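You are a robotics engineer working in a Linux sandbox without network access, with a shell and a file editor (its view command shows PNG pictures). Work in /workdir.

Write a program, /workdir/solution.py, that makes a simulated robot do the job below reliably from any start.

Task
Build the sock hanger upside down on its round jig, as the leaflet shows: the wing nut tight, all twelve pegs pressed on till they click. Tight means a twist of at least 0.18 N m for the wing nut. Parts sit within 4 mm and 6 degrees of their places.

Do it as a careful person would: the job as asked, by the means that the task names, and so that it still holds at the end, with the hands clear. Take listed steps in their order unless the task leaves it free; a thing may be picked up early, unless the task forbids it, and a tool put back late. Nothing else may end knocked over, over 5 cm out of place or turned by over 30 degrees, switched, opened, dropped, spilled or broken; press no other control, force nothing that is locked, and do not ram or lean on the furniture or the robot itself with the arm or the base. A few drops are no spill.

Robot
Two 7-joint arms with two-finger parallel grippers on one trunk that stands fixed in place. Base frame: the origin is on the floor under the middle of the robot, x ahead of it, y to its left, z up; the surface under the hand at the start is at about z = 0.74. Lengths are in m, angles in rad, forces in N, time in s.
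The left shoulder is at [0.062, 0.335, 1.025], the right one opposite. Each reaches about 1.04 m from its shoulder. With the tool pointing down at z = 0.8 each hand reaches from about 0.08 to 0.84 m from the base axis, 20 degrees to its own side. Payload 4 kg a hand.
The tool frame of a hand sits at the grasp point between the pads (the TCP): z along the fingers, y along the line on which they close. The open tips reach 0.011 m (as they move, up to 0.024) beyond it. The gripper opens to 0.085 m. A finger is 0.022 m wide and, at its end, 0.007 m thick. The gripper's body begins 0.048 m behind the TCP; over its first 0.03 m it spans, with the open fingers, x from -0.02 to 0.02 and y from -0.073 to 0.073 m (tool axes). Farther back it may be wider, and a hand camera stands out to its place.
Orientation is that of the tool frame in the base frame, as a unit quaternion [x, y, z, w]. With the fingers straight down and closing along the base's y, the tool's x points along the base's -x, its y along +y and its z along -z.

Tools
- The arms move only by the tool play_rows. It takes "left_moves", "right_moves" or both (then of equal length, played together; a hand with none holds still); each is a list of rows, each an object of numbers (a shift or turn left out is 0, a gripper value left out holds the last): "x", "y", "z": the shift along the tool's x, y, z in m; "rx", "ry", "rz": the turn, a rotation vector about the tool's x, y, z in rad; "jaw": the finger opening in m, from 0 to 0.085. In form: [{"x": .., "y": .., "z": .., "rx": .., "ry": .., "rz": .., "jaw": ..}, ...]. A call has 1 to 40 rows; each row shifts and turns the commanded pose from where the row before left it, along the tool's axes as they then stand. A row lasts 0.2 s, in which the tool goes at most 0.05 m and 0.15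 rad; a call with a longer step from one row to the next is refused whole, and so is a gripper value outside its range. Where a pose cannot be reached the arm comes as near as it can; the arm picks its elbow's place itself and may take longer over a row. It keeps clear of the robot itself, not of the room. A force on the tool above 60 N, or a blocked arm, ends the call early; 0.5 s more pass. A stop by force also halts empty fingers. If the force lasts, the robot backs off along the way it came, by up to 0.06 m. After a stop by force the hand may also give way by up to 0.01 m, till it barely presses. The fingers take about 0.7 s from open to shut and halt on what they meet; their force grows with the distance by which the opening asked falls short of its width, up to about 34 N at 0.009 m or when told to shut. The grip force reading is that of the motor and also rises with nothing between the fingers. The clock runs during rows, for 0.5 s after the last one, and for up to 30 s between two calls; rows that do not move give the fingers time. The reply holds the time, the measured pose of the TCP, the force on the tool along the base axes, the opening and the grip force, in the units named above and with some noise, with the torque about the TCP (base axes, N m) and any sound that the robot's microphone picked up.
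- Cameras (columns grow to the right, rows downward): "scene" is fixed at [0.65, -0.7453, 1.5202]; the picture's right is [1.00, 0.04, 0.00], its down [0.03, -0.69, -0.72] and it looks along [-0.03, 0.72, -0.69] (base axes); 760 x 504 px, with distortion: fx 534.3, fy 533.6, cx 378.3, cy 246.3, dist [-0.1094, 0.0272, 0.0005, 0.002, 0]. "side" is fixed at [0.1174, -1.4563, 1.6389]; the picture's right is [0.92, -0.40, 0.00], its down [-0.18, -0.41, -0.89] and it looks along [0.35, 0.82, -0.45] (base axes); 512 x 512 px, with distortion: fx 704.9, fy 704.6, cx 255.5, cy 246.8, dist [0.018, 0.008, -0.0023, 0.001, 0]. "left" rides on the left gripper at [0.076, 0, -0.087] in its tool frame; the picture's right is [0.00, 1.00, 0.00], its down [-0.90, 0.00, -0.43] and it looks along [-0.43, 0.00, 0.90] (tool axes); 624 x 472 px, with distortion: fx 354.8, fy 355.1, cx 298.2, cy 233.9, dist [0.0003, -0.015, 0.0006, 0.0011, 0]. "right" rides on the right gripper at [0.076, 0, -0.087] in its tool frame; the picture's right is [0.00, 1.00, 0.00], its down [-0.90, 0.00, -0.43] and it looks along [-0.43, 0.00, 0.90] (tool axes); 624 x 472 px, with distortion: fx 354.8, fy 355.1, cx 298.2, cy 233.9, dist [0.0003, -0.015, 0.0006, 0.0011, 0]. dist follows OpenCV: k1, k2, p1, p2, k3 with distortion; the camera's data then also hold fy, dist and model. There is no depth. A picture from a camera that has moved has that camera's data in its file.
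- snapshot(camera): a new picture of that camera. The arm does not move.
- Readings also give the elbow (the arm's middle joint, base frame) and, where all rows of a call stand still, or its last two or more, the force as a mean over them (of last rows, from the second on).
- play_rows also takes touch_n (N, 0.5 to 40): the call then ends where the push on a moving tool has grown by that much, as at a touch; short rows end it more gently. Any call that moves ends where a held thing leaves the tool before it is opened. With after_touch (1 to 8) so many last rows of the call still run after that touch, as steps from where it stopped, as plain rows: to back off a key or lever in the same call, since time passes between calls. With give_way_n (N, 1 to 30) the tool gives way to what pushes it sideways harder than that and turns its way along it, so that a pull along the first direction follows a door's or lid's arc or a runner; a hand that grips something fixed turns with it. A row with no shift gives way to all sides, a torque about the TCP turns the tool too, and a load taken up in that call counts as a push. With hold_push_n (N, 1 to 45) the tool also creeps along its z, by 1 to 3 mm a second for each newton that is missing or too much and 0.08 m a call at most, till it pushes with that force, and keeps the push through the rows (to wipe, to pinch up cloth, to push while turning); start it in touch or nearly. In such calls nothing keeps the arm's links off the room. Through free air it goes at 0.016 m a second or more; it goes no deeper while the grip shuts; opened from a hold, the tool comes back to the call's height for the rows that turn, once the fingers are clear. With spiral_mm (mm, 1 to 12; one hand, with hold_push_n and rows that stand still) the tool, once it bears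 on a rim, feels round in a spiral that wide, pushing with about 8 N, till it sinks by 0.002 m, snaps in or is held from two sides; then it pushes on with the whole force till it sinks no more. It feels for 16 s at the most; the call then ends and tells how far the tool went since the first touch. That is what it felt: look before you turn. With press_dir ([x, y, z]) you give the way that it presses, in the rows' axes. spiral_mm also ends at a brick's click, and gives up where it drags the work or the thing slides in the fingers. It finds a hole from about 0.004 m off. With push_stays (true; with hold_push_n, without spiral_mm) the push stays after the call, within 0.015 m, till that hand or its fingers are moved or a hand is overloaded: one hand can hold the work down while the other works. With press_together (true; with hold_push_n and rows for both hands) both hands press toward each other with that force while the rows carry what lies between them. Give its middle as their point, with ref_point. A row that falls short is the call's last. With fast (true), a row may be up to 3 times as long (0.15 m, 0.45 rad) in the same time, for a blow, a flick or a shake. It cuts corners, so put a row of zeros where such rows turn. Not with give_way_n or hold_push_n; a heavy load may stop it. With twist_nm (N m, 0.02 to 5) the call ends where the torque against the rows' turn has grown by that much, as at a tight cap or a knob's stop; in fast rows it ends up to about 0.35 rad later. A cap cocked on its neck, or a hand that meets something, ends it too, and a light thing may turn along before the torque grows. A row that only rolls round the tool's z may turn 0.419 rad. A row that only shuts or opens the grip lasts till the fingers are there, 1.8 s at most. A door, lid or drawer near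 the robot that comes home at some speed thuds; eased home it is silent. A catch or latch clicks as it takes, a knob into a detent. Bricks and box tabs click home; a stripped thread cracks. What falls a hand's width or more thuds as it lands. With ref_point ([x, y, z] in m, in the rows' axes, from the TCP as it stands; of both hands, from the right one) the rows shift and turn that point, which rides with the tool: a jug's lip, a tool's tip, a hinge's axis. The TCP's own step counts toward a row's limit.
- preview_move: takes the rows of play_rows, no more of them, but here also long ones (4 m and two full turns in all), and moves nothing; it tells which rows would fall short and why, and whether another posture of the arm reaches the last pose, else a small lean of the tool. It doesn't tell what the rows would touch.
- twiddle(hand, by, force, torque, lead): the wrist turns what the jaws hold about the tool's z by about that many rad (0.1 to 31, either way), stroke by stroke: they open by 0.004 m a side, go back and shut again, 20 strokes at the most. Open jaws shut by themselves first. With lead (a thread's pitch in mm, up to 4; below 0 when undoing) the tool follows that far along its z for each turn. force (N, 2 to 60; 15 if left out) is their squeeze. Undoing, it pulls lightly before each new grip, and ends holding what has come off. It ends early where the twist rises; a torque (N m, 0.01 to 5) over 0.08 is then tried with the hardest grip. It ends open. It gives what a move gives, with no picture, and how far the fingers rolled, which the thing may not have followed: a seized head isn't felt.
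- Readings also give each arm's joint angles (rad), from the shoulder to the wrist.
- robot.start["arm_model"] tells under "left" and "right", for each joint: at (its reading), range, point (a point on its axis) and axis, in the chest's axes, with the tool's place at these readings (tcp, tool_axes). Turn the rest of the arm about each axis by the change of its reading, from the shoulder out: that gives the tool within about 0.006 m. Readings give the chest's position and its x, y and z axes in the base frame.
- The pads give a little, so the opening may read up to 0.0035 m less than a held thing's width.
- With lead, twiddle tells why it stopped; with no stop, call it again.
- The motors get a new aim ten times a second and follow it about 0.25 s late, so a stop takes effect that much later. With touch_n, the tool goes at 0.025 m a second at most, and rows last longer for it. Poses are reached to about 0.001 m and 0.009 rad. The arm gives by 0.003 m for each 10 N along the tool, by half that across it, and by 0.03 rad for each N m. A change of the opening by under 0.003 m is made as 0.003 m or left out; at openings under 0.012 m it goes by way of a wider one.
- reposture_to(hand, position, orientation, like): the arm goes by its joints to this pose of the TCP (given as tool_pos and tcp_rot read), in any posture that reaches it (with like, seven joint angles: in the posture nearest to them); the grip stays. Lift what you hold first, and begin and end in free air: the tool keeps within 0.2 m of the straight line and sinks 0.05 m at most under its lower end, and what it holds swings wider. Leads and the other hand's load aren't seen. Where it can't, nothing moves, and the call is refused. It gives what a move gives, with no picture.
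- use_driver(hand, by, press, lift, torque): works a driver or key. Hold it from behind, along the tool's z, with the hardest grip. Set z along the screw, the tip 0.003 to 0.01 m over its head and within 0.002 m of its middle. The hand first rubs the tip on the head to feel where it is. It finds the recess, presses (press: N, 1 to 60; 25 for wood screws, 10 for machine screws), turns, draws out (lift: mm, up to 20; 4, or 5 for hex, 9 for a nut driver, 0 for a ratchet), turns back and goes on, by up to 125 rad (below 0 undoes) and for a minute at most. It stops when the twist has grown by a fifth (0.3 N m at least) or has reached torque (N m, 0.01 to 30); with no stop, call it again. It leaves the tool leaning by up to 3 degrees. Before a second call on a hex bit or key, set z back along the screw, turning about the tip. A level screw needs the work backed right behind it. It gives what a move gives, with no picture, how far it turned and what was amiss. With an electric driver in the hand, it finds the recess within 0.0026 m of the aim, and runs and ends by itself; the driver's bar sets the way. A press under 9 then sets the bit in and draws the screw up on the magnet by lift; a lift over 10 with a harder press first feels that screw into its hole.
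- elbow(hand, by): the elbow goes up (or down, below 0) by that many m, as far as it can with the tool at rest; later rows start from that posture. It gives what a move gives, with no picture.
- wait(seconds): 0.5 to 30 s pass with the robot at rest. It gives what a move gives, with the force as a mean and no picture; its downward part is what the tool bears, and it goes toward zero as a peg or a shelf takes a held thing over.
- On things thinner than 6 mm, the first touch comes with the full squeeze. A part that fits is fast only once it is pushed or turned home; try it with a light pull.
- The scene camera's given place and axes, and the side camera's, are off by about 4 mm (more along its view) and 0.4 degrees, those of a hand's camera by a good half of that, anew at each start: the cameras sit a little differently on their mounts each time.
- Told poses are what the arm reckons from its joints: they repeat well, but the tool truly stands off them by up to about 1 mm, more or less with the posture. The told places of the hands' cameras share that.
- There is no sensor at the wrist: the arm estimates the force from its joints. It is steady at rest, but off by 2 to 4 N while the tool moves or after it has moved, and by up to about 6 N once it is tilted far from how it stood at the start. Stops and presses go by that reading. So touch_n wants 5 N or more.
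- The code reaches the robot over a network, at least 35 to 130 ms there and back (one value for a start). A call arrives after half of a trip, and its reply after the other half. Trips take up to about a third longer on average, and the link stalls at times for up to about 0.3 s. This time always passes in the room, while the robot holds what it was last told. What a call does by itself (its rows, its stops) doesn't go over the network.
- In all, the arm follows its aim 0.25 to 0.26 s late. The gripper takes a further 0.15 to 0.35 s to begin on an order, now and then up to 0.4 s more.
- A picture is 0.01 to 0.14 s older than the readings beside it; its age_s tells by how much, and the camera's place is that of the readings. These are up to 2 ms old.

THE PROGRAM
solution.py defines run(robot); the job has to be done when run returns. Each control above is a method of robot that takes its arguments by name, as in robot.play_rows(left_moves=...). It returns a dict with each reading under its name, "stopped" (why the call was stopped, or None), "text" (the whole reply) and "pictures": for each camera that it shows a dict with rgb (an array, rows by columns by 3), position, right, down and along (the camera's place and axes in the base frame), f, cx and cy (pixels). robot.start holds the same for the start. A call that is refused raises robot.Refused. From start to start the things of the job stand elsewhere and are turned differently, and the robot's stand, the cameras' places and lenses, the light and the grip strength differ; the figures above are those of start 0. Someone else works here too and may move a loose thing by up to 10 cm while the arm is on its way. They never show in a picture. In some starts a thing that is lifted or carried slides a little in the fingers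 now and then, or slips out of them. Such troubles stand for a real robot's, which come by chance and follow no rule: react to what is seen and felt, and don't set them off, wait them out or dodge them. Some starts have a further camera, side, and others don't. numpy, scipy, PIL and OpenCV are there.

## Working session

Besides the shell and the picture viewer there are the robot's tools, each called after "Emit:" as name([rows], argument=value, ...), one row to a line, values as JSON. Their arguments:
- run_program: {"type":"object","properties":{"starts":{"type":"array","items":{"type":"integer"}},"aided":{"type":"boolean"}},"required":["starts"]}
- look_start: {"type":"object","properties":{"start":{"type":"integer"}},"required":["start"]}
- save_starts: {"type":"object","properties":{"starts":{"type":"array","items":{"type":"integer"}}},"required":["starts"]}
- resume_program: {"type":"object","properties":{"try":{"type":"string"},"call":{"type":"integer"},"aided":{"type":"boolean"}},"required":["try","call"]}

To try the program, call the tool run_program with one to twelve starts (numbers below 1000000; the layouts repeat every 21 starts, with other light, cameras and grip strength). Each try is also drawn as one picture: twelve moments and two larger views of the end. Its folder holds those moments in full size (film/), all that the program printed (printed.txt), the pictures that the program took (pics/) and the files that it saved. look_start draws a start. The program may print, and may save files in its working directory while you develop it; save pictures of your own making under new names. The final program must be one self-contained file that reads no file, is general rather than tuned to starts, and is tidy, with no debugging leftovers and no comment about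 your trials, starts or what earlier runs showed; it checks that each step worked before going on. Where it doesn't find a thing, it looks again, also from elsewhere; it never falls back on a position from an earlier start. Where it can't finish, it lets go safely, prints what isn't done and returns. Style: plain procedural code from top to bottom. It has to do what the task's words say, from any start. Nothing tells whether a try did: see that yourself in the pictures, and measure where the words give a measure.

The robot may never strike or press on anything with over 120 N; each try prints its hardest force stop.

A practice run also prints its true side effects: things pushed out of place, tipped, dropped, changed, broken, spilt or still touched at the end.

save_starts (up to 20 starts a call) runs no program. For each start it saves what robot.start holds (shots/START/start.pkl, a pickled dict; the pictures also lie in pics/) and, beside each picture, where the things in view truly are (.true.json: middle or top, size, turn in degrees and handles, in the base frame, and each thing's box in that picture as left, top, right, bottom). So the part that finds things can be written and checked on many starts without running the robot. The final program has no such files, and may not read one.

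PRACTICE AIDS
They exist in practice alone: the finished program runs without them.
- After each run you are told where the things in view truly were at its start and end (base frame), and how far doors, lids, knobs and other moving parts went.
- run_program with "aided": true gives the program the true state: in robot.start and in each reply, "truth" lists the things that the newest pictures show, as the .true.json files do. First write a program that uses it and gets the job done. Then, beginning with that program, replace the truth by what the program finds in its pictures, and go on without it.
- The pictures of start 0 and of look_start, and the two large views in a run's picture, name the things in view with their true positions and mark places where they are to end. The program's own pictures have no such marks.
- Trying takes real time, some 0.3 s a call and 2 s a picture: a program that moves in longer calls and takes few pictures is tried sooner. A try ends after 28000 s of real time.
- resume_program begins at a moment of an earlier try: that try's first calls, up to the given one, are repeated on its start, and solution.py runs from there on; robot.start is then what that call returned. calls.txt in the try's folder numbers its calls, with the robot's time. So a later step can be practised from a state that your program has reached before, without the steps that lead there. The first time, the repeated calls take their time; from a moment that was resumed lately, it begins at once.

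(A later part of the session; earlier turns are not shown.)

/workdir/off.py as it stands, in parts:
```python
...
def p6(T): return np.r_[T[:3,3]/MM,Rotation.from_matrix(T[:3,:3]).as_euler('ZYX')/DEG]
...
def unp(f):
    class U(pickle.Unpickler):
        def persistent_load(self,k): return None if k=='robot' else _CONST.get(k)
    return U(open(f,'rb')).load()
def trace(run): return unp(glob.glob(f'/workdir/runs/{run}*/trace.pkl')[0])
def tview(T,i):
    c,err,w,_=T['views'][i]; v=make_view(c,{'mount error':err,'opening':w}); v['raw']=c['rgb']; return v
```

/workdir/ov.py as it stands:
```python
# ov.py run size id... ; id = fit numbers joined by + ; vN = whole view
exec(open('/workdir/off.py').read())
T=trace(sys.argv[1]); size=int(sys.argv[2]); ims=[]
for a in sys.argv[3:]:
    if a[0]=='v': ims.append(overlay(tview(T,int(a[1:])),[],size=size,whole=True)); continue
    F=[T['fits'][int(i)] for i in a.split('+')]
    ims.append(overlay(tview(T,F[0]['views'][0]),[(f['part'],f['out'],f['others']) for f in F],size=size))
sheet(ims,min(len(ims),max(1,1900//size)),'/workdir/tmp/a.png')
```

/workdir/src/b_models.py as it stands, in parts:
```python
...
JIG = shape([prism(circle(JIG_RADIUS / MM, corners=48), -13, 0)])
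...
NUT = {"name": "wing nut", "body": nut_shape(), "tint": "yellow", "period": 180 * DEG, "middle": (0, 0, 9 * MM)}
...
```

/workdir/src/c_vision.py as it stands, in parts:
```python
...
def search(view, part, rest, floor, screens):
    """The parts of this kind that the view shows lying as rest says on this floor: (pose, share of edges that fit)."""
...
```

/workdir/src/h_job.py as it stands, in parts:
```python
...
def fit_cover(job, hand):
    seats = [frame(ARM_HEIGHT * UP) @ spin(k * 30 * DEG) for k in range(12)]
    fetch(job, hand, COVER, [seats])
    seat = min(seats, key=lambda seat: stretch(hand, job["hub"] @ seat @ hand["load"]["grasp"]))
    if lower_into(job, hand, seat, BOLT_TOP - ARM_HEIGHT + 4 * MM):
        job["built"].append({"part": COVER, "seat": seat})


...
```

```bash
cd /workdir && grep -n "loose\|^.... >" runs/019_start0/log.txt | tail -42 | cut -c1-420; echo; tail -60 runs/019_start1/log.txt | cut -c1-260 | grep -v "^  "
```

```text
612: 410 > press_on right arm
613: 410 > line_up right arm
627: 419 > let_go right
630: 421 > fetch right peg
631: 421 > close_on right peg 
639: 428 > press_on right arm
640: 428 > line_up right arm
662: 445 > let_go right
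665: 447 > fit_pegs right
666: 447 > fetch right peg
667: 447 > close_on right peg 
675: 454 > press_on right arm
676: 454 > line_up right arm
691: 464 > let_go right
694: 466 > fetch right peg
695: 466 > survey right
698: 470 loose [('p', 666, -218, 90, 0.93), ('p', 666, -362, -92, 0.92), ('p', 611, -218, 87, 0.91), ('p', 666, -266, 96, 0.83), ('p', 611, -266, 90, 0.76), ('p', 666, -362, 92, 0.94), ('p', 666, -266, 88, 0.93), ('p', 611, -266, 91, 0.92), ('p', 611, -218, -89, 0.85), ('p', 666, -218, -91, 0.83)]
699: 470 > survey right
702: 474 loose [('p', 611, -266, 89, 0.94), ('p', 665, -266, 90, 0.94), ('p', 611, -218, 89, 0.92), ('p', 665, -218, 91, 0.89), ('p', 666, -361, -90, 0.83), ('p', 611, -218, -87, 0.99), ('p', 666, -218, -90, 0.93), ('p', 612, -266, -88, 0.89), ('p', 666, -361, 90, 0.81), ('p', 666, -266, -88, 0.81)]
703: 474 > survey right
706: 478 loose [('p', 665, -219, 90, 0.91), ('p', 611, -219, 90, 0.88), ('p', 611, -267, 93, 0.84), ('p', 665, -267, 91, 0.83), ('p', 665, -363, -93, 0.76), ('p', 666, -363, 91, 0.96), ('p', 611, -266, 89, 0.85)]
707: 478 > close_on right peg 
715: 485 > press_on right arm
716: 485 > line_up right arm
733: 497 > let_go right
736: 499 > fetch right peg
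737: 499 > close_on right peg 
745: 506 > press_on right arm
746: 506 > line_up right arm
762: 517 > let_go right
765: 519 > fetch right peg
766: 519 > close_on right peg 
774: 526 > press_on right arm
775: 526 > line_up right arm
789: 535 > let_go right
792: 537 > fetch right peg
793: 537 > survey right
796: 541 loose [('p', 666, -362, -90, 0.95), ('p', 611, -266, 88, 0.77), ('p', 666, -362, 89, 0.93), ('p', 612, -266, 90, 0.87)]
797: 541 > survey right
800: 545 loose [('p', 665, -361, -90, 0.83), ('p', 611, -266, 89, 0.68), ('p', 611, -266, -88, 0.89), ('p', 666, -362, 93, 0.81)]
801: 545 > survey right
804: 549 loose [('p', 666, -363, -90, 0.85), ('p', 611, -267, 87, 0.81), ('p', 666, -363, 90, 0.92), ('p', 611, -266, 89, 0.84)]

 145   fit#80 v45 cover  [ 758.7 -193.6  740.8   -0.3   -0.     0. ] d [-0.6 -1.  -0.1  0.1 -0.   0. ] share 0.71
 146     play r 3 [ 755.  -186.8  798.1  119.8   -9.9   -0.1] F [-0.4, 1.7, -0.5] Mz -0.04 w 72.3 j7 -1.429 t 256.6   
 147     play r 3 [ 758.5 -192.6  768.5  119.8   -9.8    0. ] F [0.9, 2.8, -1.5] Mz -0.13 w 72.3 j7 -1.44 t 258.8 {'touch_n': 14}  
 148     play r 3 [ 758.3 -192.2  763.3  119.8  -10.2    0.3] F [0.5, 2.2, 0.2] Mz 0.01 w 72.3 j7 -1.442 t 260.0   
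 149     play r 1 [ 758.3 -192.2  763.7  119.8  -10.2    0.3] F [0.4, 2.2, 0.2] Mz 0.02 w 53.6 j7 -1.442 t 261.8   
 150     play r 10 [ 757.  -192.6  892.6  119.8   -9.9   -0.2] F [-0.1, 1.7, -0.3] Mz -0.21 w 53.6 j7 -1.367 t 264.4   
 150 > line_up right hub
 151     play r 18 [ 686.4   -3.4  894.1 -149.7  -10.1   -0. ] F [0.7, 3.0, 0.3] Mz -0.09 w 53.6 j7 -0.157 t 268.7   
 152   fit#81 v46 cover held [686.5  -3.7 868.5  90.3  -0.1  -0.6] d [-2.2  0.   2.7 -0.1  0.4 -0.1] share 0.60
 152   fit#82 v46 cover held [687.7  -3.  870.8  90.2   0.   -0.5] d [-0.4  0.   0.6 -0.   0.2 -0.2] share 0.57
 152   fit#83 v46 hub  [686.   -1.6 821.8  30.7  -0.1   0.1] d [-0.8  1.  -1.1  0.6 -0.  -0. ] share 0.76
 153     play r 4 [ 685.6   -2.6  883.1 -149.4   -9.8   -0.4] F [1.1, 2.6, 0.2] Mz -0.01 w 53.6 j7 -0.148 t 270.2   
 154   fit#84 v47 cover held [685.8  -3.  858.   90.7  -0.2  -0.4] d [-1.6 -0.1  1.8 -0.1  0.4 -0.2] share 0.70
 154   fit#85 v47 cover held [686.6  -2.5 859.6  90.7  -0.   -0.3] d [-0.4 -0.1  0.4 -0.1  0.3 -0.3] share 0.66
 154   fit#86 v47 hub  [686.   -2.1 821.6  30.6  -0.1   0.1] d [-0.  -0.5 -0.2 -0.2 -0.  -0. ] share 0.62
 155     play r 4 [ 685.2   -2.1  884.3 -149.9   -9.5   -0.8] F [0.4, 1.8, 0.6] Mz -0.18 w 53.6 j7 -0.152 t 271.8   
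 156     play r 3 [ 686.    -2.6  858.  -149.3   -9.8   -0.3] F [1.0, 2.9, 3.7] Mz -0.1 w 53.6 j7 -0.173 t 273.9 {'touch_n': 14}  
 157   fit#87 v48 cover held [686.9  -2.4 836.8  90.7   0.7   0.6] d [ 0.7  0.  -2.5 -0.  -1.3 -0. ] share 0.42
 157   fit#88 v48 cover held [686.7  -2.5 833.9  90.7  -0.1  -0.6] d [-0.2  0.   0.3  0.   0.1  0.1] share 0.49
 157   fit#89 v48 hub  [686.3  -2.4 822.2  30.2  -0.1   0.1] d [ 0.3 -0.3  0.6 -0.3 -0.   0. ] share 0.65
 157 > let_go right
 158     play r 1 [ 685.1   -3.2  855.3 -149.3   -9.5   -0.7] F [1.4, 1.4, 0.3] Mz -0.19 w 72.3 j7 -0.168 t 275.2   
 159     play r 3 [ 680.8   -5.7  885.6 -149.3   -9.5   -0.3] F [1.5, 2.3, 2.0] Mz -0.09 w 72.3 j7 -0.162 t 276.3   
 160   fit#90 v49 hub  [685.8  -2.3 821.5  30.1  -0.1   0.1] d [-0.6  0.1 -0.7 -0.1 -0.   0. ] share 0.79
 160   fit#91 v49 hub  [685.6  -2.4 821.5  29.9  -0.1   0.1] d [-0.7  0.  -0.7 -0.3 -0.   0. ] share 0.72
 160   fit#92 v49 cover  [686.2  -2.9 833.2  90.4  -0.1   0. ] d [ 0.4 -0.6  0.6  0.2 -0.  -0.1] share 0.58
 160 > fit_nut right
 160 > fetch right wing nut
 160 > survey right
 161     play r 13 [ 545.3 -287.5  973.1 -175.   -16.    -0.3] F [0.9, 2.4, 0.1] Mz -0.09 w 85.3 j7 -0.246 t 279.7   
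 163     play r 9 [ 723.2 -271.3  962.3 -174.9  -24.1    0.1] F [0.1, 2.8, -0.1] Mz -0.14 w 85.3 j7 -0.297 t 282.5   
 164 loose [('p', 556, -361, 90, 0.92), ('p', 666, -218, 92, 0.92), ('p', 611, -314, -92, 0.91), ('p', 611, -219, 90, 0.91), ('p', 556, -314, 91, 0.89), ('p', 611, -361, 92, 0.89), ('p', 666, -361, -91, 0.88), ('p', 556, -266, -92, 0.83), ('p', 556, -219, -91,
 164 > survey right
 165     play r 15 [ 579.1 -337.4  974.5 -115.   -16.    -0.1] F [0.6, 2.9, 1.1] Mz -0.17 w 85.3 j7 0.915 t 286.6   
 167     play r 9 [ 777.4 -346.1  962.6 -114.7  -24.1   -0.1] F [-0.5, 1.8, 1.0] Mz -0.17 w 85.3 j7 1.127 t 289.6   
 168 loose [('p', 556, -361, 90, 0.92), ('p', 666, -218, 92, 0.92), ('p', 611, -314, -92, 0.91), ('p', 611, -219, 90, 0.91), ('p', 556, -314, 91, 0.89), ('p', 611, -361, 92, 0.89), ('p', 666, -361, -91, 0.88), ('p', 556, -266, -92, 0.83), ('p', 556, -219, -91,
 168 > survey right
 169     play r 24 [ 570.7 -231.2  974.1  124.9  -15.9    0.2] F [-0.6, 1.8, 0.4] Mz -0.05 w 85.3 j7 -1.527 t 295.4   
 171     play r 9 [ 761.8 -185.7  963.6  125.1  -23.7   -0.2] F [-1.3, 1.8, -1.5] Mz -0.05 w 85.3 j7 -1.372 t 298.4   
 172 loose [('p', 556, -361, 90, 0.92), ('p', 666, -218, 92, 0.92), ('p', 611, -314, -92, 0.91), ('p', 611, -219, 90, 0.91), ('p', 556, -314, 91, 0.89), ('p', 611, -361, 92, 0.89), ('p', 666, -361, -91, 0.88), ('p', 556, -266, -92, 0.83), ('p', 556, -219, -91,
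 172 Traceback (most recent call last):
<run_path>.Stuck: no further wing nut was found where it can be picked up
```

View /workdir/runs/019_start0/film.png

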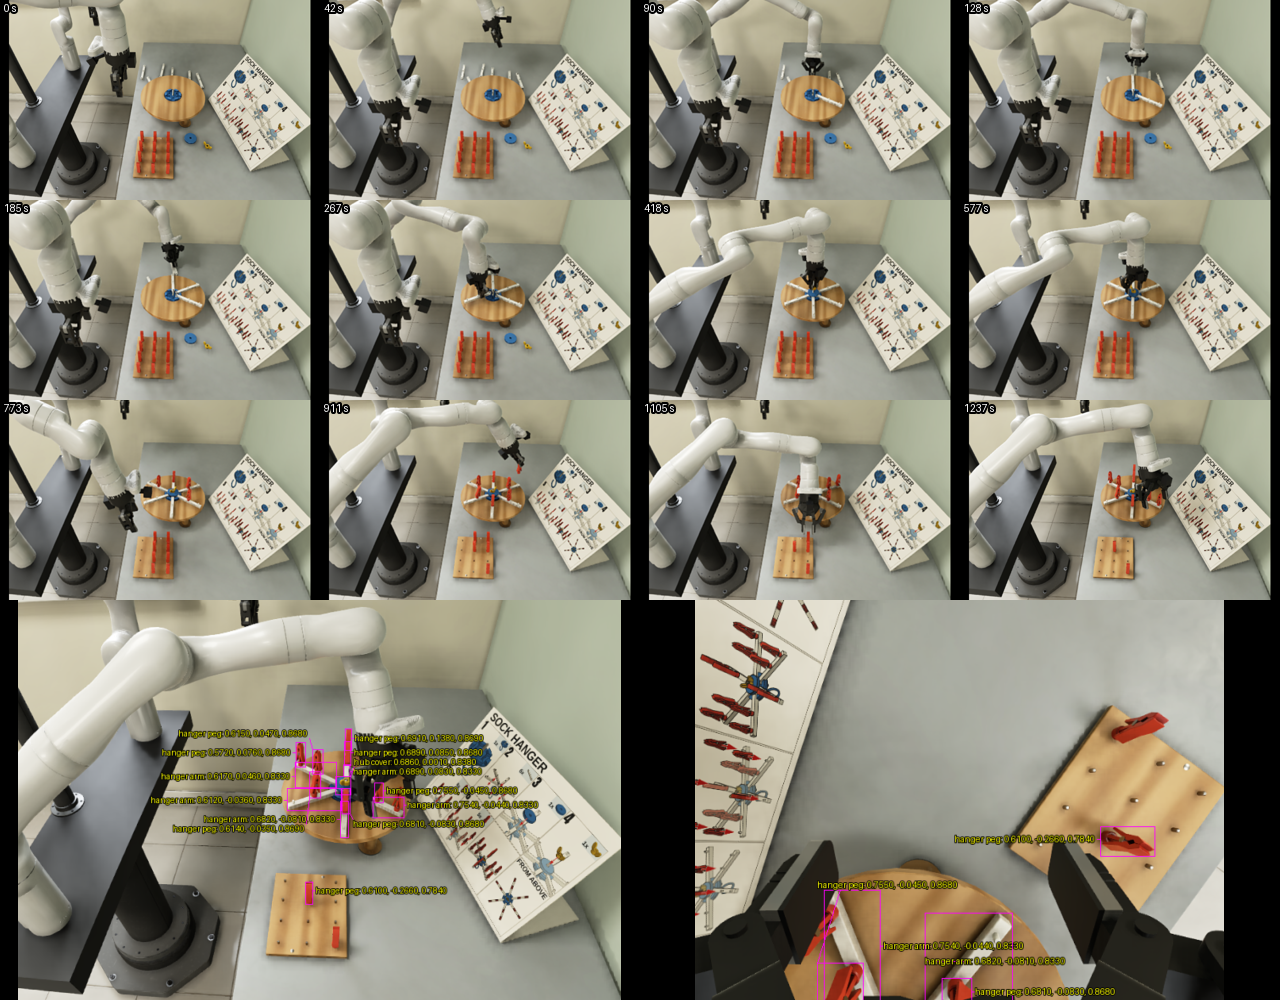

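```bash
cd /workdir && grep -n "loose" runs/019_start1/log.txt | cut -c1-600 | head -3; python ov.py 019_start1 620 v42 v43 v50 v51 v53 v55; ls shots/1; cat tmp/t2.py
```

```text
14:  16 loose [('a', 724, 188, 89, 1.0), ('a', 687, 169, 87, 1.0), ('a', 628, 246, 84, 1.0), ('a', 597, 175, 93, 1.0), ('a', 524, 215, 83, 0.89), ('a', 779, 188, 89, 1.0)]
180: 117 loose []
184: 121 loose [('a', 516, 121, 83, 0.95)]
pics
start.pkl
exec(open('/workdir/off.py').read())
cal=pickle.load(open('/workdir/tmp/cal6.pkl','rb'))
ims=[]
for s in (10,13,17,16,3,14):
    C=shots(f'006_start{s}')
    for k in (0,1,5,6):
        err,H=cal[s,k//5*5]; v=mkv(C[k],err); it=[]; t=time.time(); txt=''
        for part,floor in ([(ARM,.74)] if k>4 else [(PEG,.7505),(COVER,.74),(NUT,.74)]):
            txt+=' | '+part['name']+' '
            for pose,q in search(v,part,np.eye(4),floor,[(JIG,H)]):
                m=frame(part['middle'])
                if q>0.3: txt+='%s%.2f '%(np.round(p6(pose@m)[[0,1,3]]).astype(int) if part is not PEG else '(%d)'%(p6(pose)[3]%180), q)
                if q>0.55: it.append((part,pose,[(JIG,H,False)]))
        print(s,k,txt,round(time.time()-t,1))
        if s in(13,17,14): ims.append(overlay(v,it,s=0.8,whole=True))
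sheet(ims,4,'/workdir/tmp/b.png')
```

View /workdir/tmp/a.png

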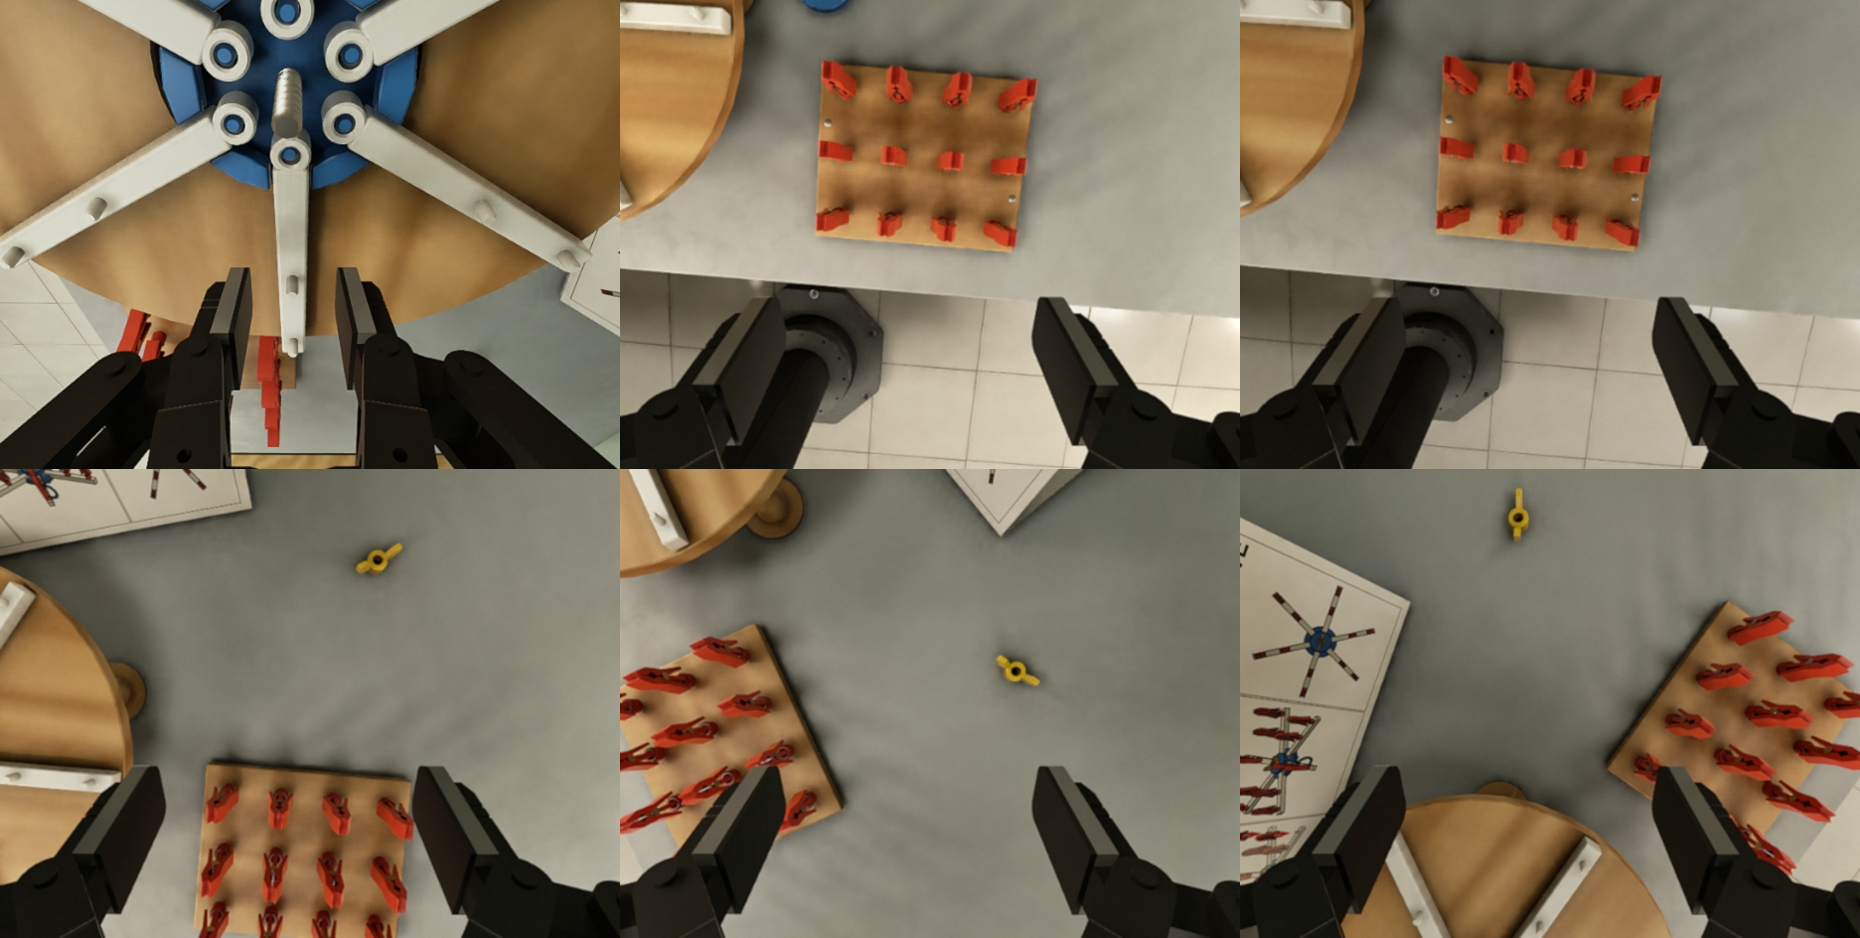

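```bash
cd /workdir && grep "loose" runs/019_start1/log.txt | tail -4 | grep -o "('[wc]'[^)]*)" ; sed -n 165,215p runs/019_start1/log.txt | cut -c1-200; cat > tmp/t4.py <<'E'
exec(open('/workdir/off.py').read())
T=trace('019_start1'); job=unp(glob.glob('runs/019_start1/job_*fit_cover.pkl')[0])
for i in (44,51,53,55):
    v=tview(T,i)
    print(i,[ (p6(p),q) for p,q in search(v,NUT,np.eye(4),job['table'],[(JIG,job['hub'])])])
E
python tmp/t4.py
```

```text
('c', 759, -193, 0, 0.97)
('w', 886, -334, 123, 0.9)
('w', 885, -334, 123, 0.97)
('w', 884, -334, 123, 0.99)
('w', 885, -335, 122, 0.88)
 108     play l 4 [743.3  31.  864.6  30.1  15.2   0.3] F [-1.0, -0.8, 0.3] Mz 0.12 w 12.7 j7 2.065 t 182.7   
 109     play l 3 [743.5  30.8 849.8  29.6  15.1   0.1] F [0.1, -0.5, 3.7] Mz 0.09 w 12.7 j7 2.063 t 184.3 {'touch_n': 14}  
 110   fit#61 v32 arm held [705.    7.7 823.7  29.6  -1.   -0. ] d [ 0.1  0.  -2.3  0.1 -1.1  0.1] share 0.40
 110   fit#62 v32 arm held [705.6   8.  822.5  29.6   0.1  -0.1] d [-0.1 -0.  -0.1  0.1  0.   0.1] share 0.41
 110   fit#63 v32 hub  [687.2  -2.1 822.6  30.   -0.1   0.1] d [-0.1 -0.3 -0.1  0.1  0.  -0. ] share 0.86
 110 > let_go left
 111     play l 1 [743.2  31.1 848.8  29.6  15.1   0.1] F [-1.6, 0.6, 0.9] Mz -0.02 w 32.0 j7 2.063 t 185.6   
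 112     play l 3 [736.8  27.  878.4  29.7  15.1   0.2] F [-0.9, -1.2, -0.4] Mz 0.09 w 32.0 j7 2.066 t 186.8   
 113   fit#64 v33 hub  [687.   -2.1 822.6  29.8  -0.1   0.1] d [-0.2  0.1 -0.  -0.2  0.  -0. ] share 0.85
 113   fit#65 v33 hub  [687.   -2.1 822.6  29.8  -0.1   0.1] d [-0.2  0.1 -0.  -0.2  0.  -0. ] share 0.85
 113   fit#66 v33 arm  [705.1   8.1 822.7  29.6  -0.2   0.1] d [-0.1 -0.3  0.1 -0.2 -0.1  0. ] share 0.49
 113 > fetch left arm
 113 > survey left
 114     play l 24 [544.4 284.2 974.4 174.8 -15.9  -0.2] F [-0.5, -0.7, 0.8] Mz 0.07 w 85.3 j7 0.187 t 192.3   
 116     play l 9 [722.9 267.4 964.1 174.8 -24.   -0. ] F [-1.2, -1.0, 0.8] Mz 0.19 w 85.3 j7 0.241 t 196.8   
 117 loose []
 117 > survey left
 118     play l 15 [ 570.6  229.8  975.5 -125.5  -16.3    0.1] F [0.3, 1.2, 0.8] Mz -0.04 w 85.3 j7 -0.983 t 202.4   
 120     play l 9 [ 762.4  182.9  962.6 -125.7  -23.6   -0.2] F [-3.3, 1.4, 1.0] Mz -0.06 w 85.3 j7 -1.124 t 206.9   
 121 loose [('a', 516, 121, 83, 0.95)]
 121 > close_on left arm 
 122     play l 26 [519.5 153.9 815.8  82.6  15.2  -0.1] F [-1.8, 0.2, 0.2] Mz -0.04 w 32.5 j7 1.124 t 215.8   
 123   fit#67 v38 arm  [517.1 121.  740.8  82.5   0.    0. ] d [ 0.9 -0.1 -0.1 -0.1 -0.  -0. ] share 0.72
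 124     play l 3 [521.  158.7 802.9  82.6  14.8  -0. ] F [-1.9, 1.5, 1.9] Mz 0.02 w 32.5 j7 1.134 t 217.1   
 125     play l 3 [523.1 165.3 772.2  82.6  14.8  -0. ] F [-1.7, 1.3, 2.2] Mz 0.02 w 32.5 j7 1.129 t 219.3 {'touch_n': 14}  
 126     play l 3 [523.1 166.3 768.5  82.5  15.1   0.2] F [-1.4, 1.0, 1.0] Mz 0.05 w 32.5 j7 1.126 t 220.4   
 127     play l 1 [523.1 166.3 768.4  82.5  15.1   0.2] F [-1.4, 1.0, 0.8] Mz 0.05 w 13.3 j7 1.126 t 221.6   
 128     play l 9 [523.4 166.5 894.5  82.5  15.   -0.2] F [-3.0, 2.1, -1.1] Mz -0.1 w 13.3 j7 1.185 t 224.0   
 128 > line_up left hub
 129     play l 32 [687.  -68.9 893.7 -90.5  15.1  -0.3] F [-2.0, 0.4, -2.1] Mz 0.17 w 12.7 j7 -1.932 t 230.9   
 130   fit#68 v39 arm held [687.6 -24.  867.9 -90.7   0.7  -0.2] d [-0.3 -0.2 -1.   0.2  0.9  0. ] share 0.89
 130   fit#69 v39 arm held [687.6 -24.6 867.  -90.7   0.5  -0.3] d [-0.6 -0.2 -0.2  0.2  0.6  0.1] share 0.90
 130   fit#70 v39 hub  [687.   -2.2 823.   29.3  -0.1   0.1] d [ 0.  -0.1  0.4 -0.5 -0.   0. ] share 0.76
 131     play l 5 [686.4 -67.2 864.9 -90.   15.3   0.2] F [-0.7, -0.1, -1.5] Mz 0.09 w 12.7 j7 -1.864 t 232.6   
 132   fit#71 v40 arm held [687.  -22.6 838.8 -90.3   0.5   0.2] d [ 0.2  0.  -0.6  0.   0.3  0. ] share 0.93
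 132   fit#72 v40 arm held [687.  -22.9 838.3 -90.3   0.4   0.2] d [ 0.1  0.  -0.1  0.   0.1  0. ] share 0.95
 132   fit#73 v40 hub  [687.1  -2.4 822.8  29.8  -0.1   0.1] d [ 0.1 -0.2 -0.2  0.5 -0.   0. ] share 0.76
 133     play l 4 [685.8 -68.1 864.6 -90.   15.3   0.2] F [-1.7, 0.4, -1.8] Mz 0.11 w 12.7 j7 -1.866 t 234.2   
 134     play l 3 [686.9 -68.  850.4 -90.   15.5   0.1] F [0.2, -0.1, 4.4] Mz 0.11 w 12.7 j7 -1.85 t 235.7 {'touch_n': 14}  
 135   fit#74 v41 arm held [687.4 -23.6 824.3 -90.1   0.6  -0. ] d [ 0.1  0.1 -0.2 -0.2  0.4  0.1] share 0.63
 135   fit#75 v41 arm held [687.4 -23.8 824.1 -90.1   0.5  -0. ] d [-0.   0.1  0.  -0.2  0.3  0. ] share 0.66
 135   fit#76 v41 hub  [686.9  -2.8 822.9  29.9  -0.1   0.1] d [-0.2 -0.4  0.1  0.1 -0.   0. ] share 0.75
 135 > let_go left
 136     play l 1 [687.  -67.8 848.3 -89.8  15.8  -0.6] F [-1.1, 0.4, 1.1] Mz 0.16 w 32.0 j7 -1.857 t 237.1   
 137     play l 3 [687.7 -60.3 878.2 -89.9  15.9  -0.3] F [0.2, -0.1, -1.2] Mz 0.11 w 32.0 j7 -1.866 t 238.4   
 138   fit#77 v42 hub  [686.9  -2.6 823.   30.2  -0.1   0.1] d [ 0.   0.1  0.1  0.2 -0.   0. ] share 0.84
 138   fit#78 v42 hub  [686.9  -2.6 823.   30.1  -0.1   0.1] d [ 0.   0.1  0.1  0.1 -0.   0. ] share 0.84
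 138   fit#79 v42 arm  [687.3 -24.3 823.3 -89.9   0.4   0. ] d [ 0.3 -0.7  0.4 -0.1 -0.   0.3] share 0.72
 139     play l 18 [ 418.8  396.1 1055.3 -179.7   -0.    -0. ] F [-0.5, 1.2, -0.2] Mz 0.07 w 84.8 j7 0.264 t 242.8   
 139 > survey right
 140     play r 9 [ 546.1 -287.8  976.2 -175.3  -16.3   -0.1] F [0.1, 3.9, 0.4] Mz -0.31 w 85.3 j7 -0.314 t 245.2   
44 [(array([ 885.65, -334.33,  740.9 ,  122.58,   -0.  ,    0.01]), np.float64(0.897417083114514))]
51 [(array([ 885.36, -334.42,  740.89,  122.57,   -0.01,    0.01]), np.float64(0.9675934861638672))]
53 [(array([ 885.22, -334.36,  740.89,  122.85,    0.  ,    0.01]), np.float64(0.8432383181851055))]
55 [(array([ 884.83, -335.03,  740.9 ,  121.82,   -0.  ,    0.02]), np.float64(0.8837535517144459))]
```

```bash
cd /workdir && for r in runs/019_start0 runs/019_start1; do ls -l --time-style=full-iso $r | awk '{print $7,$9}' | cut -c1-8,19- | sort | sed -n '2,4p;$p'; ls $r/pics | wc -l; done; tail -3 runs/019_start0/calls.txt | cut -c1-200; sed -n 330,372p runs/019_start0/log.txt | cut -c1-200; sed -n 716,762p runs/019_start0/log.txt | cut -c1-220
```

```text
00:00:00 calls.txt
00:00:00 film.png
20:50:50 solution.py
21:16:11 film
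260
00:00:00 calls.txt
00:00:00 film.png
20:50:51 solution.py
20:55:03 film
120
547 1233.6 s snapshot
548 1236.6 s play_rows
549 1236.7 s snapshot
 222   fit#104 v61 wing nut held [686.7   1.1 861.  -59.7   0.2  -0. ] d [-0.7 -0.   0.9 -0.2 -0.1  0. ] share 0.56
 222   fit#105 v61 wing nut held [686.4   1.5 861.8 -59.8   0.3  -0. ] d [-0.2 -0.   0.1 -0.1  0.1  0. ] share 0.50
 222   fit#106 v61 hub  [686.1   1.4 822.6  29.6   0.    0.1] d [ 0.   0.1 -0.2 -0.3  0.   0. ] share 0.75
 223     play r 4 [685.5   1.4 887.5 -60.7   0.3  -0.1] F [-0.2, -1.3, 1.2] Mz -0.04 w 18.0 j7 1.536 t 417.6   
 224     play r 3 [685.8   0.6 876.7 -61.2  -0.3  -0. ] F [-1.6, -1.9, 2.2] Mz 0.19 w 18.0 j7 1.517 t 419.1 {'touch_n': 14}  
 225   fit#107 v62 wing nut held [685.9   0.7 850.3 -60.6   0.7   0. ] d [-0.1 -0.   0.3 -0.2  0.4 -0.1] share 0.47
 225   fit#108 v62 wing nut held [685.9   0.8 850.5 -60.7   0.4  -0.2] d [ 0.  -0.   0.1 -0.1  0.1  0.1] share 0.47
 225   fit#109 v62 hub  [685.8   0.5 822.6  29.6   0.    0.1] d [-0.2 -0.8 -0.  -0.  -0.   0. ] share 0.72
 225 > let_go right
 226     play r 1 [685.7   1.2 874.6 -61.2  -0.3  -0. ] F [0.5, -1.5, 0.3] Mz 0.19 w 36.0 j7 1.515 t 420.7   
 227     play r 3 [684.6   0.7 905.8 -61.2  -0.2   0. ] F [-0.2, -0.6, 0.8] Mz 0.05 w 36.0 j7 1.543 t 421.9   
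 228   fit#110 v63 hub  [685.9   0.7 822.7  29.7   0.    0.1] d [0.1 0.2 0.1 0.1 0.  0. ] share 0.72
 228   fit#111 v63 hub  [685.9   0.8 822.8  29.8   0.    0.1] d [0.1 0.2 0.2 0.2 0.  0. ] share 0.71
 228   fit#112 v63 wing nut  [686.    0.7 850.6 -61.3   0.3   0.3] d [ 0.   0.   0.1 -1.  -0.2  0.3] share 0.75
 229     play r 1 [684.6   0.6 905.5 -61.2  -0.3  -0. ] F [-0.2, -0.5, 0.8] Mz 0.03 w 56.0 j7 1.543 t 423.3   
 230   fit#113 v64 wing nut  [685.9   0.7 850.9 -61.4   0.2   0.1] d [-0.1  0.   0.4 -1.1 -0.1  0.1] share 0.82
 230   fit#114 v64 wing nut  [685.9   0.7 851.  -78.6   0.1  -0.1] d [-0.1  0.1  0.6  6.7 -0.   0. ] share 0.42
 230   fit#115 v64 wing nut  [685.8   0.9 851.1 -42.5   0.2   0.1] d [-0.1  0.2  0.7 -7.2 -0.   0. ] share 0.44
 231     play r 2 [684.6   0.6 905.5 -61.2  -0.3  -0. ] F [-0.2, -0.5, 0.9] Mz 0.06 w 56.0 j7 1.543 t 424.5   
 232     play r 3 [686.1   0.  876.2 -61.8   0.3  -0.1] F [-0.8, -0.1, 1.6] Mz 0.03 w 56.0 j7 1.51 t 425.7   
 233     play r 1 [685.9   0.1 876.2 -61.8   0.3  -0.1] F [-1.4, -0.8, 2.0] Mz 0.03 w 18.0 j7 1.51 t 427.6   
 234     play r 9 [685.7   0.9 875.7 117.7  -0.1  -0.1] F [-1.3, -0.4, 4.5] Mz 0.0 w 18.0 j7 -1.593 t 433.1 {'twist_nm': 0.35, 'hold_push_n': 5}  
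 235     play r 1 [686.3   0.5 871.7 117.6  -0.1  -0.1] F [-0.7, 0.9, 0.2] Mz 0.04 w 56.0 j7 -1.593 t 434.5   
 236   fit#116 v65 wing nut  [686.3   0.3 849.5 118.    0.1   0.2] d [ 0.4 -0.4 -1.3  0.3  0.1 -0.2] share 0.75
 236   fit#117 v65 wing nut  [686.6  -0.3 850.5  99.4   0.   -0. ] d [ 0.7 -1.  -0.3  6.7 -0.  -0. ] share 0.36
 236   fit#118 v65 wing nut  [686.5  -0.3 850.6 132.2   0.    0. ] d [  0.6  -1.   -0.3 -10.6   0.   -0. ] share 0.37
 237     play r 9 [686.1   0.3 872.5 -62.   -0.1   0.2] F [0.2, 0.5, 1.3] Mz 0.07 w 56.0 j7 1.508 t 438.7   
 238     play r 3 [686.1   0.9 875.4 -62.    0.4  -0. ] F [-1.1, -0.9, -0.4] Mz -0.02 w 56.0 j7 1.51 t 439.9   
 239     play r 1 [685.8   0.8 875.5 -62.1   0.4  -0.2] F [-2.3, -1.5, -0.2] Mz 0.01 w 18.0 j7 1.51 t 441.3   
 240     play r 9 [685.9   0.4 874.9 117.9  -0.3   0.1] F [-2.2, -0.6, 3.5] Mz 0.14 w 18.0 j7 -1.58 t 446.8 {'twist_nm': 0.35, 'hold_push_n': 5}  
 241     play r 1 [686.    0.5 871.5 117.9  -0.3   0.1] F [0.0, -0.2, 0.5] Mz 0.09 w 56.0 j7 -1.58 t 448.0   
 242   fit#119 v66 wing nut  [686.5   0.1 848.7 117.7   0.1   0.1] d [ 0.2 -0.2 -0.8 -0.2  0.1 -0.2] share 0.72
 242   fit#120 v66 wing nut  [686.7  -0.5 849.6 103.6   0.    0. ] d [ 0.4 -0.8  0.  10.7  0.  -0. ] share 0.39
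 242   fit#121 v66 wing nut  [686.7  -0.3 849.4 119.    0.1  -0. ] d [  0.4  -0.6  -0.2 -23.9  -0.1  -0.1] share 0.71
 243     play r 9 [686.    0.6 871.8 -62.5   0.3  -0.1] F [0.4, -0.2, 0.4] Mz 0.03 w 56.0 j7 1.496 t 452.2   
 244     play r 3 [686.3   0.5 874.5 -62.1   0.    0. ] F [0.3, -1.1, 0.3] Mz 0.07 w 56.0 j7 1.506 t 453.4   
 245     play r 1 [686.    0.3 874.5 -62.1   0.1  -0.1] F [-1.2, -1.5, 0.1] Mz 0.05 w 18.0 j7 1.504 t 454.8   
 246     play r 9 [685.8   0.3 874.3 117.9   0.    0.4] F [-2.1, -1.7, 0.9] Mz 0.15 w 18.0 j7 -1.485 t 458.7 {'twist_nm': 0.35}  
 247     play r 1 [686.    0.5 874.9 117.9  -0.1  -0.1] F [-0.7, -1.5, 0.6] Mz 0.09 w 56.0 j7 -1.477 t 460.1   
 248   fit#122 v67 wing nut  [686.7  -1.  848.1 118.    0.1   0.1] d [ 0.2 -1.1 -0.6  0.1  0.1 -0.1] share 0.73
 248   fit#123 v67 wing nut  [686.8  -1.4 848.7 101.5   0.    0. ] d [ 0.4 -1.5 -0.   8.6  0.  -0. ] share 0.38
 248   fit#124 v67 wing nut  [686.7  -1.  848.1 118.1   0.1   0.1] d [  0.2  -1.1  -0.6 -24.8   0.   -0.2] share 0.78
 249     play r 9 [686.3   0.9 874.9 -61.8  -0.1   0.2] F [-0.1, -0.2, 0.1] Mz 0.01 w 56.0 j7 1.55 t 464.3   
 485 > line_up right arm
 486     play r 36 [691.5 130.3 978.2 -92.1 -38.1  -0.1] F [0.1, -1.5, 0.8] Mz 0.11 w 12.1 j7 1.189 t 1065.8   
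 487   fit#225 v112 peg held [692.1 138.  914.1 -92.    0.1   0. ] d [ 1.3 -0.  -2.9  0.   0.1 -0. ] share 0.39
 487   fit#226 v112 peg held [692.1 138.  910.8 -92.   -0.1   0. ] d [-0.5  0.  -0.2 -0.  -0.2 -0. ] share 0.58
 487   fit#227 v112 arm  [686.8  22.7 824.   88.7  -0.    0.1] d [-1.3  0.   0.1  0.8 -0.   0. ] share 0.85
 488     play r 8 [688.6 130.8 915.8 -91.6 -38.1  -0.1] F [0.1, -2.5, -0.2] Mz 0.16 w 12.1 j7 1.279 t 1068.2   
 489   fit#228 v113 peg held [689.6 139.3 852.1 -91.4   0.2   0.1] d [ 2.3  0.  -3.3 -0.1  0.4 -0.1] share 0.68
 489   fit#229 v113 peg held [689.5 139.2 848.2 -91.6  -0.2   0.1] d [ 0.1  0.1 -0.   0.  -0.  -0.1] share 0.69
 489   fit#230 v113 arm  [686.9  22.7 824.   88.8  -0.    0.1] d [ 0.  -0.   0.1  0.1 -0.  -0. ] share 0.88
 490     play r 4 [688.7 130.  915.9 -91.1 -38.6  -0.1] F [0.0, -2.5, 1.0] Mz 0.13 w 12.1 j7 1.293 t 1069.8   
 491     play r 6 [689.4 129.5 908.6 -91.  -38.8   0.2] F [0.3, -3.8, 7.4] Mz 0.29 w 12.1 j7 1.309 t 1071.6   
 492     play r 4 [689.6 129.4 908.4 -91.  -38.8   0.2] F [-0.7, -4.9, 12.0] Mz 0.29 w 12.1 j7 1.312 t 1073.0   
 493     play r 4 [690.1 129.6 907.9 -91.  -38.9   0.1] F [-1.7, -5.7, 16.2] Mz 0.32 w 12.1 j7 1.309 t 1074.4   
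 494     play r 4 [690.3 129.7 906.5 -91.  -39.    0.3] F [-1.8, -6.6, 19.9] Mz 0.34 w 12.1 j7 1.316 t 1075.8   
 495     play r 4 [690.7 130.3 905.9 -90.7 -39.3   0.5] F [-2.8, -6.9, 23.2] Mz 0.3 w 12.1 j7 1.321 t 1077.2   
 496     play r 4 [690.8 131.5 901.2 -90.8 -39.7   0.8] F [-2.9, -6.2, 22.8] Mz 0.11 w 12.1 j7 1.333 t 1078.6   ['heard: snap']
 497     play r 5 [690.7 131.5 901.4 -90.8 -39.6   0.7] F [-0.4, -3.2, 2.1] Mz 0.15 w 12.1 j7 1.33 t 1080.2   
 497 > let_go right
 498     play r 1 [690.7 131.1 900.8 -90.8 -39.6   0.7] F [0.3, -3.6, -0.2] Mz 0.19 w 28.1 j7 1.332 t 1081.4   
 499     play r 3 [689.9 112.  924.1 -90.8 -39.6   0.7] F [1.3, -1.2, 0.7] Mz 0.26 w 28.1 j7 1.337 t 1082.6   
 499 > fetch right peg
 499 > close_on right peg 
 500     play r 37 [ 663.9 -227.   858.3   91.1  -38.2    0.2] F [0.3, 0.7, 1.4] Mz -0.1 w 28.1 j7 -1.791 t 1105.2   
 501   fit#231 v114 peg  [ 665.  -265.6  751.1   89.4    0.    -0. ] d [-0.3  1.4 -0.  -1.7  0.   0. ] share 0.63
 502     play r 3 [ 665.  -235.3  846.4   89.6  -38.1    0.2] F [-0.8, 2.0, 0.6] Mz 0.14 w 28.1 j7 -1.808 t 1106.8   
 503     play r 3 [ 665.2 -253.5  821.3   89.3  -37.6   -0.4] F [0.2, 1.9, 1.7] Mz 0.02 w 28.1 j7 -1.806 t 1109.0 {'touch_n': 14}  
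 504     play r 3 [ 665.4 -256.7  818.9   89.   -38.2    0.2] F [-0.1, 1.7, 0.9] Mz 0.1 w 28.1 j7 -1.808 t 1110.2   
 505     play r 1 [ 665.4 -256.6  819.1   89.   -38.2    0.2] F [0.1, 1.7, 1.0] Mz 0.08 w 12.1 j7 -1.808 t 1111.6   
 506     play r 11 [ 664.7 -256.8  978.1   89.6  -38.     0.1] F [-1.3, 2.1, 0.3] Mz 0.08 w 12.1 j7 -1.676 t 1114.4   
 506 > press_on right arm
 506 > line_up right arm
 507     play r 16 [794.9 -65.2 978.2 147.9 -37.8  -0. ] F [-1.8, 0.1, -0.9] Mz 0.18 w 12.1 j7 -1.037 t 1118.2   
 508   fit#232 v115 peg held [803.8 -70.5 911.2 148.    2.9   0. ] d [-1.3 -0.  -1.6 -0.1  3.   0. ] share 0.20
 508   fit#233 v115 peg held [803.3 -70.1 910.8 147.9   0.1   0. ] d [ 0.2 -0.   0.   0.   0.2 -0. ] share 0.49
 508   fit#234 v115 arm  [702.6  -9.4 824.  -33.1   0.2   0.1] d [-0.9 -1.3  0.  -1.1 -0.   0. ] share 0.77
 509     play r 8 [792.  -68.2 915.  146.5 -37.5  -0.6] F [-1.5, 0.6, -0.8] Mz 0.2 w 12.1 j7 -1.1 t 1120.6   
 510   fit#235 v116 peg held [800.3 -72.8 849.5 146.8   0.2  -0.6] d [ 1.2  0.  -1.9  0.2  0.4  0.1] share 0.66
 510   fit#236 v116 peg held [800.3 -72.7 847.2 146.9  -0.   -0.5] d [-0.  -0.1 -0.   0.1  0.2  0. ] share 0.53
 510   fit#237 v116 arm  [702.5  -9.5 824.1 -33.4   0.2   0.1] d [-0.1 -0.1  0.1 -0.3 -0.   0. ] share 0.85
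 511     play r 4 [791.2 -68.1 915.5 147.1 -37.5   0.4] F [-1.7, 0.7, -0.8] Mz 0.09 w 12.1 j7 -1.094 t 1122.2   
 512     play r 6 [791.2 -67.9 909.4 147.1 -37.7   0.3] F [-3.5, 0.8, 9.0] Mz 0.11 w 12.1 j7 -1.103 t 1124.0   
 513     play r 4 [791.4 -67.8 908.9 147.  -37.8   0.1] F [-4.8, 1.0, 13.3] Mz 0.08 w 12.1 j7 -1.105 t 1125.4   
 514     play r 4 [791.8 -67.5 907.2 147.  -37.8  -0. ] F [-5.0, -0.4, 17.4] Mz 0.12 w 12.1 j7 -1.107 t 1126.8   
 515     play r 4 [791.9 -67.2 906.7 146.9 -38.2  -0.2] F [-5.3, -0.7, 21.5] Mz 0.14 w 12.1 j7 -1.112 t 1128.2   
 516     play r 4 [792.5 -67.2 902.4 146.8 -38.3  -0.3] F [-7.2, -0.1, 22.1] Mz 0.18 w 12.1 j7 -1.117 t 1129.6   ['heard: snap']
 517     play r 5 [792.4 -67.4 902.7 146.3 -38.3  -0.7] F [-1.8, 0.7, 1.1] Mz 0.09 w 12.1 j7 -1.124 t 1131.2   
 517 > let_go right
```

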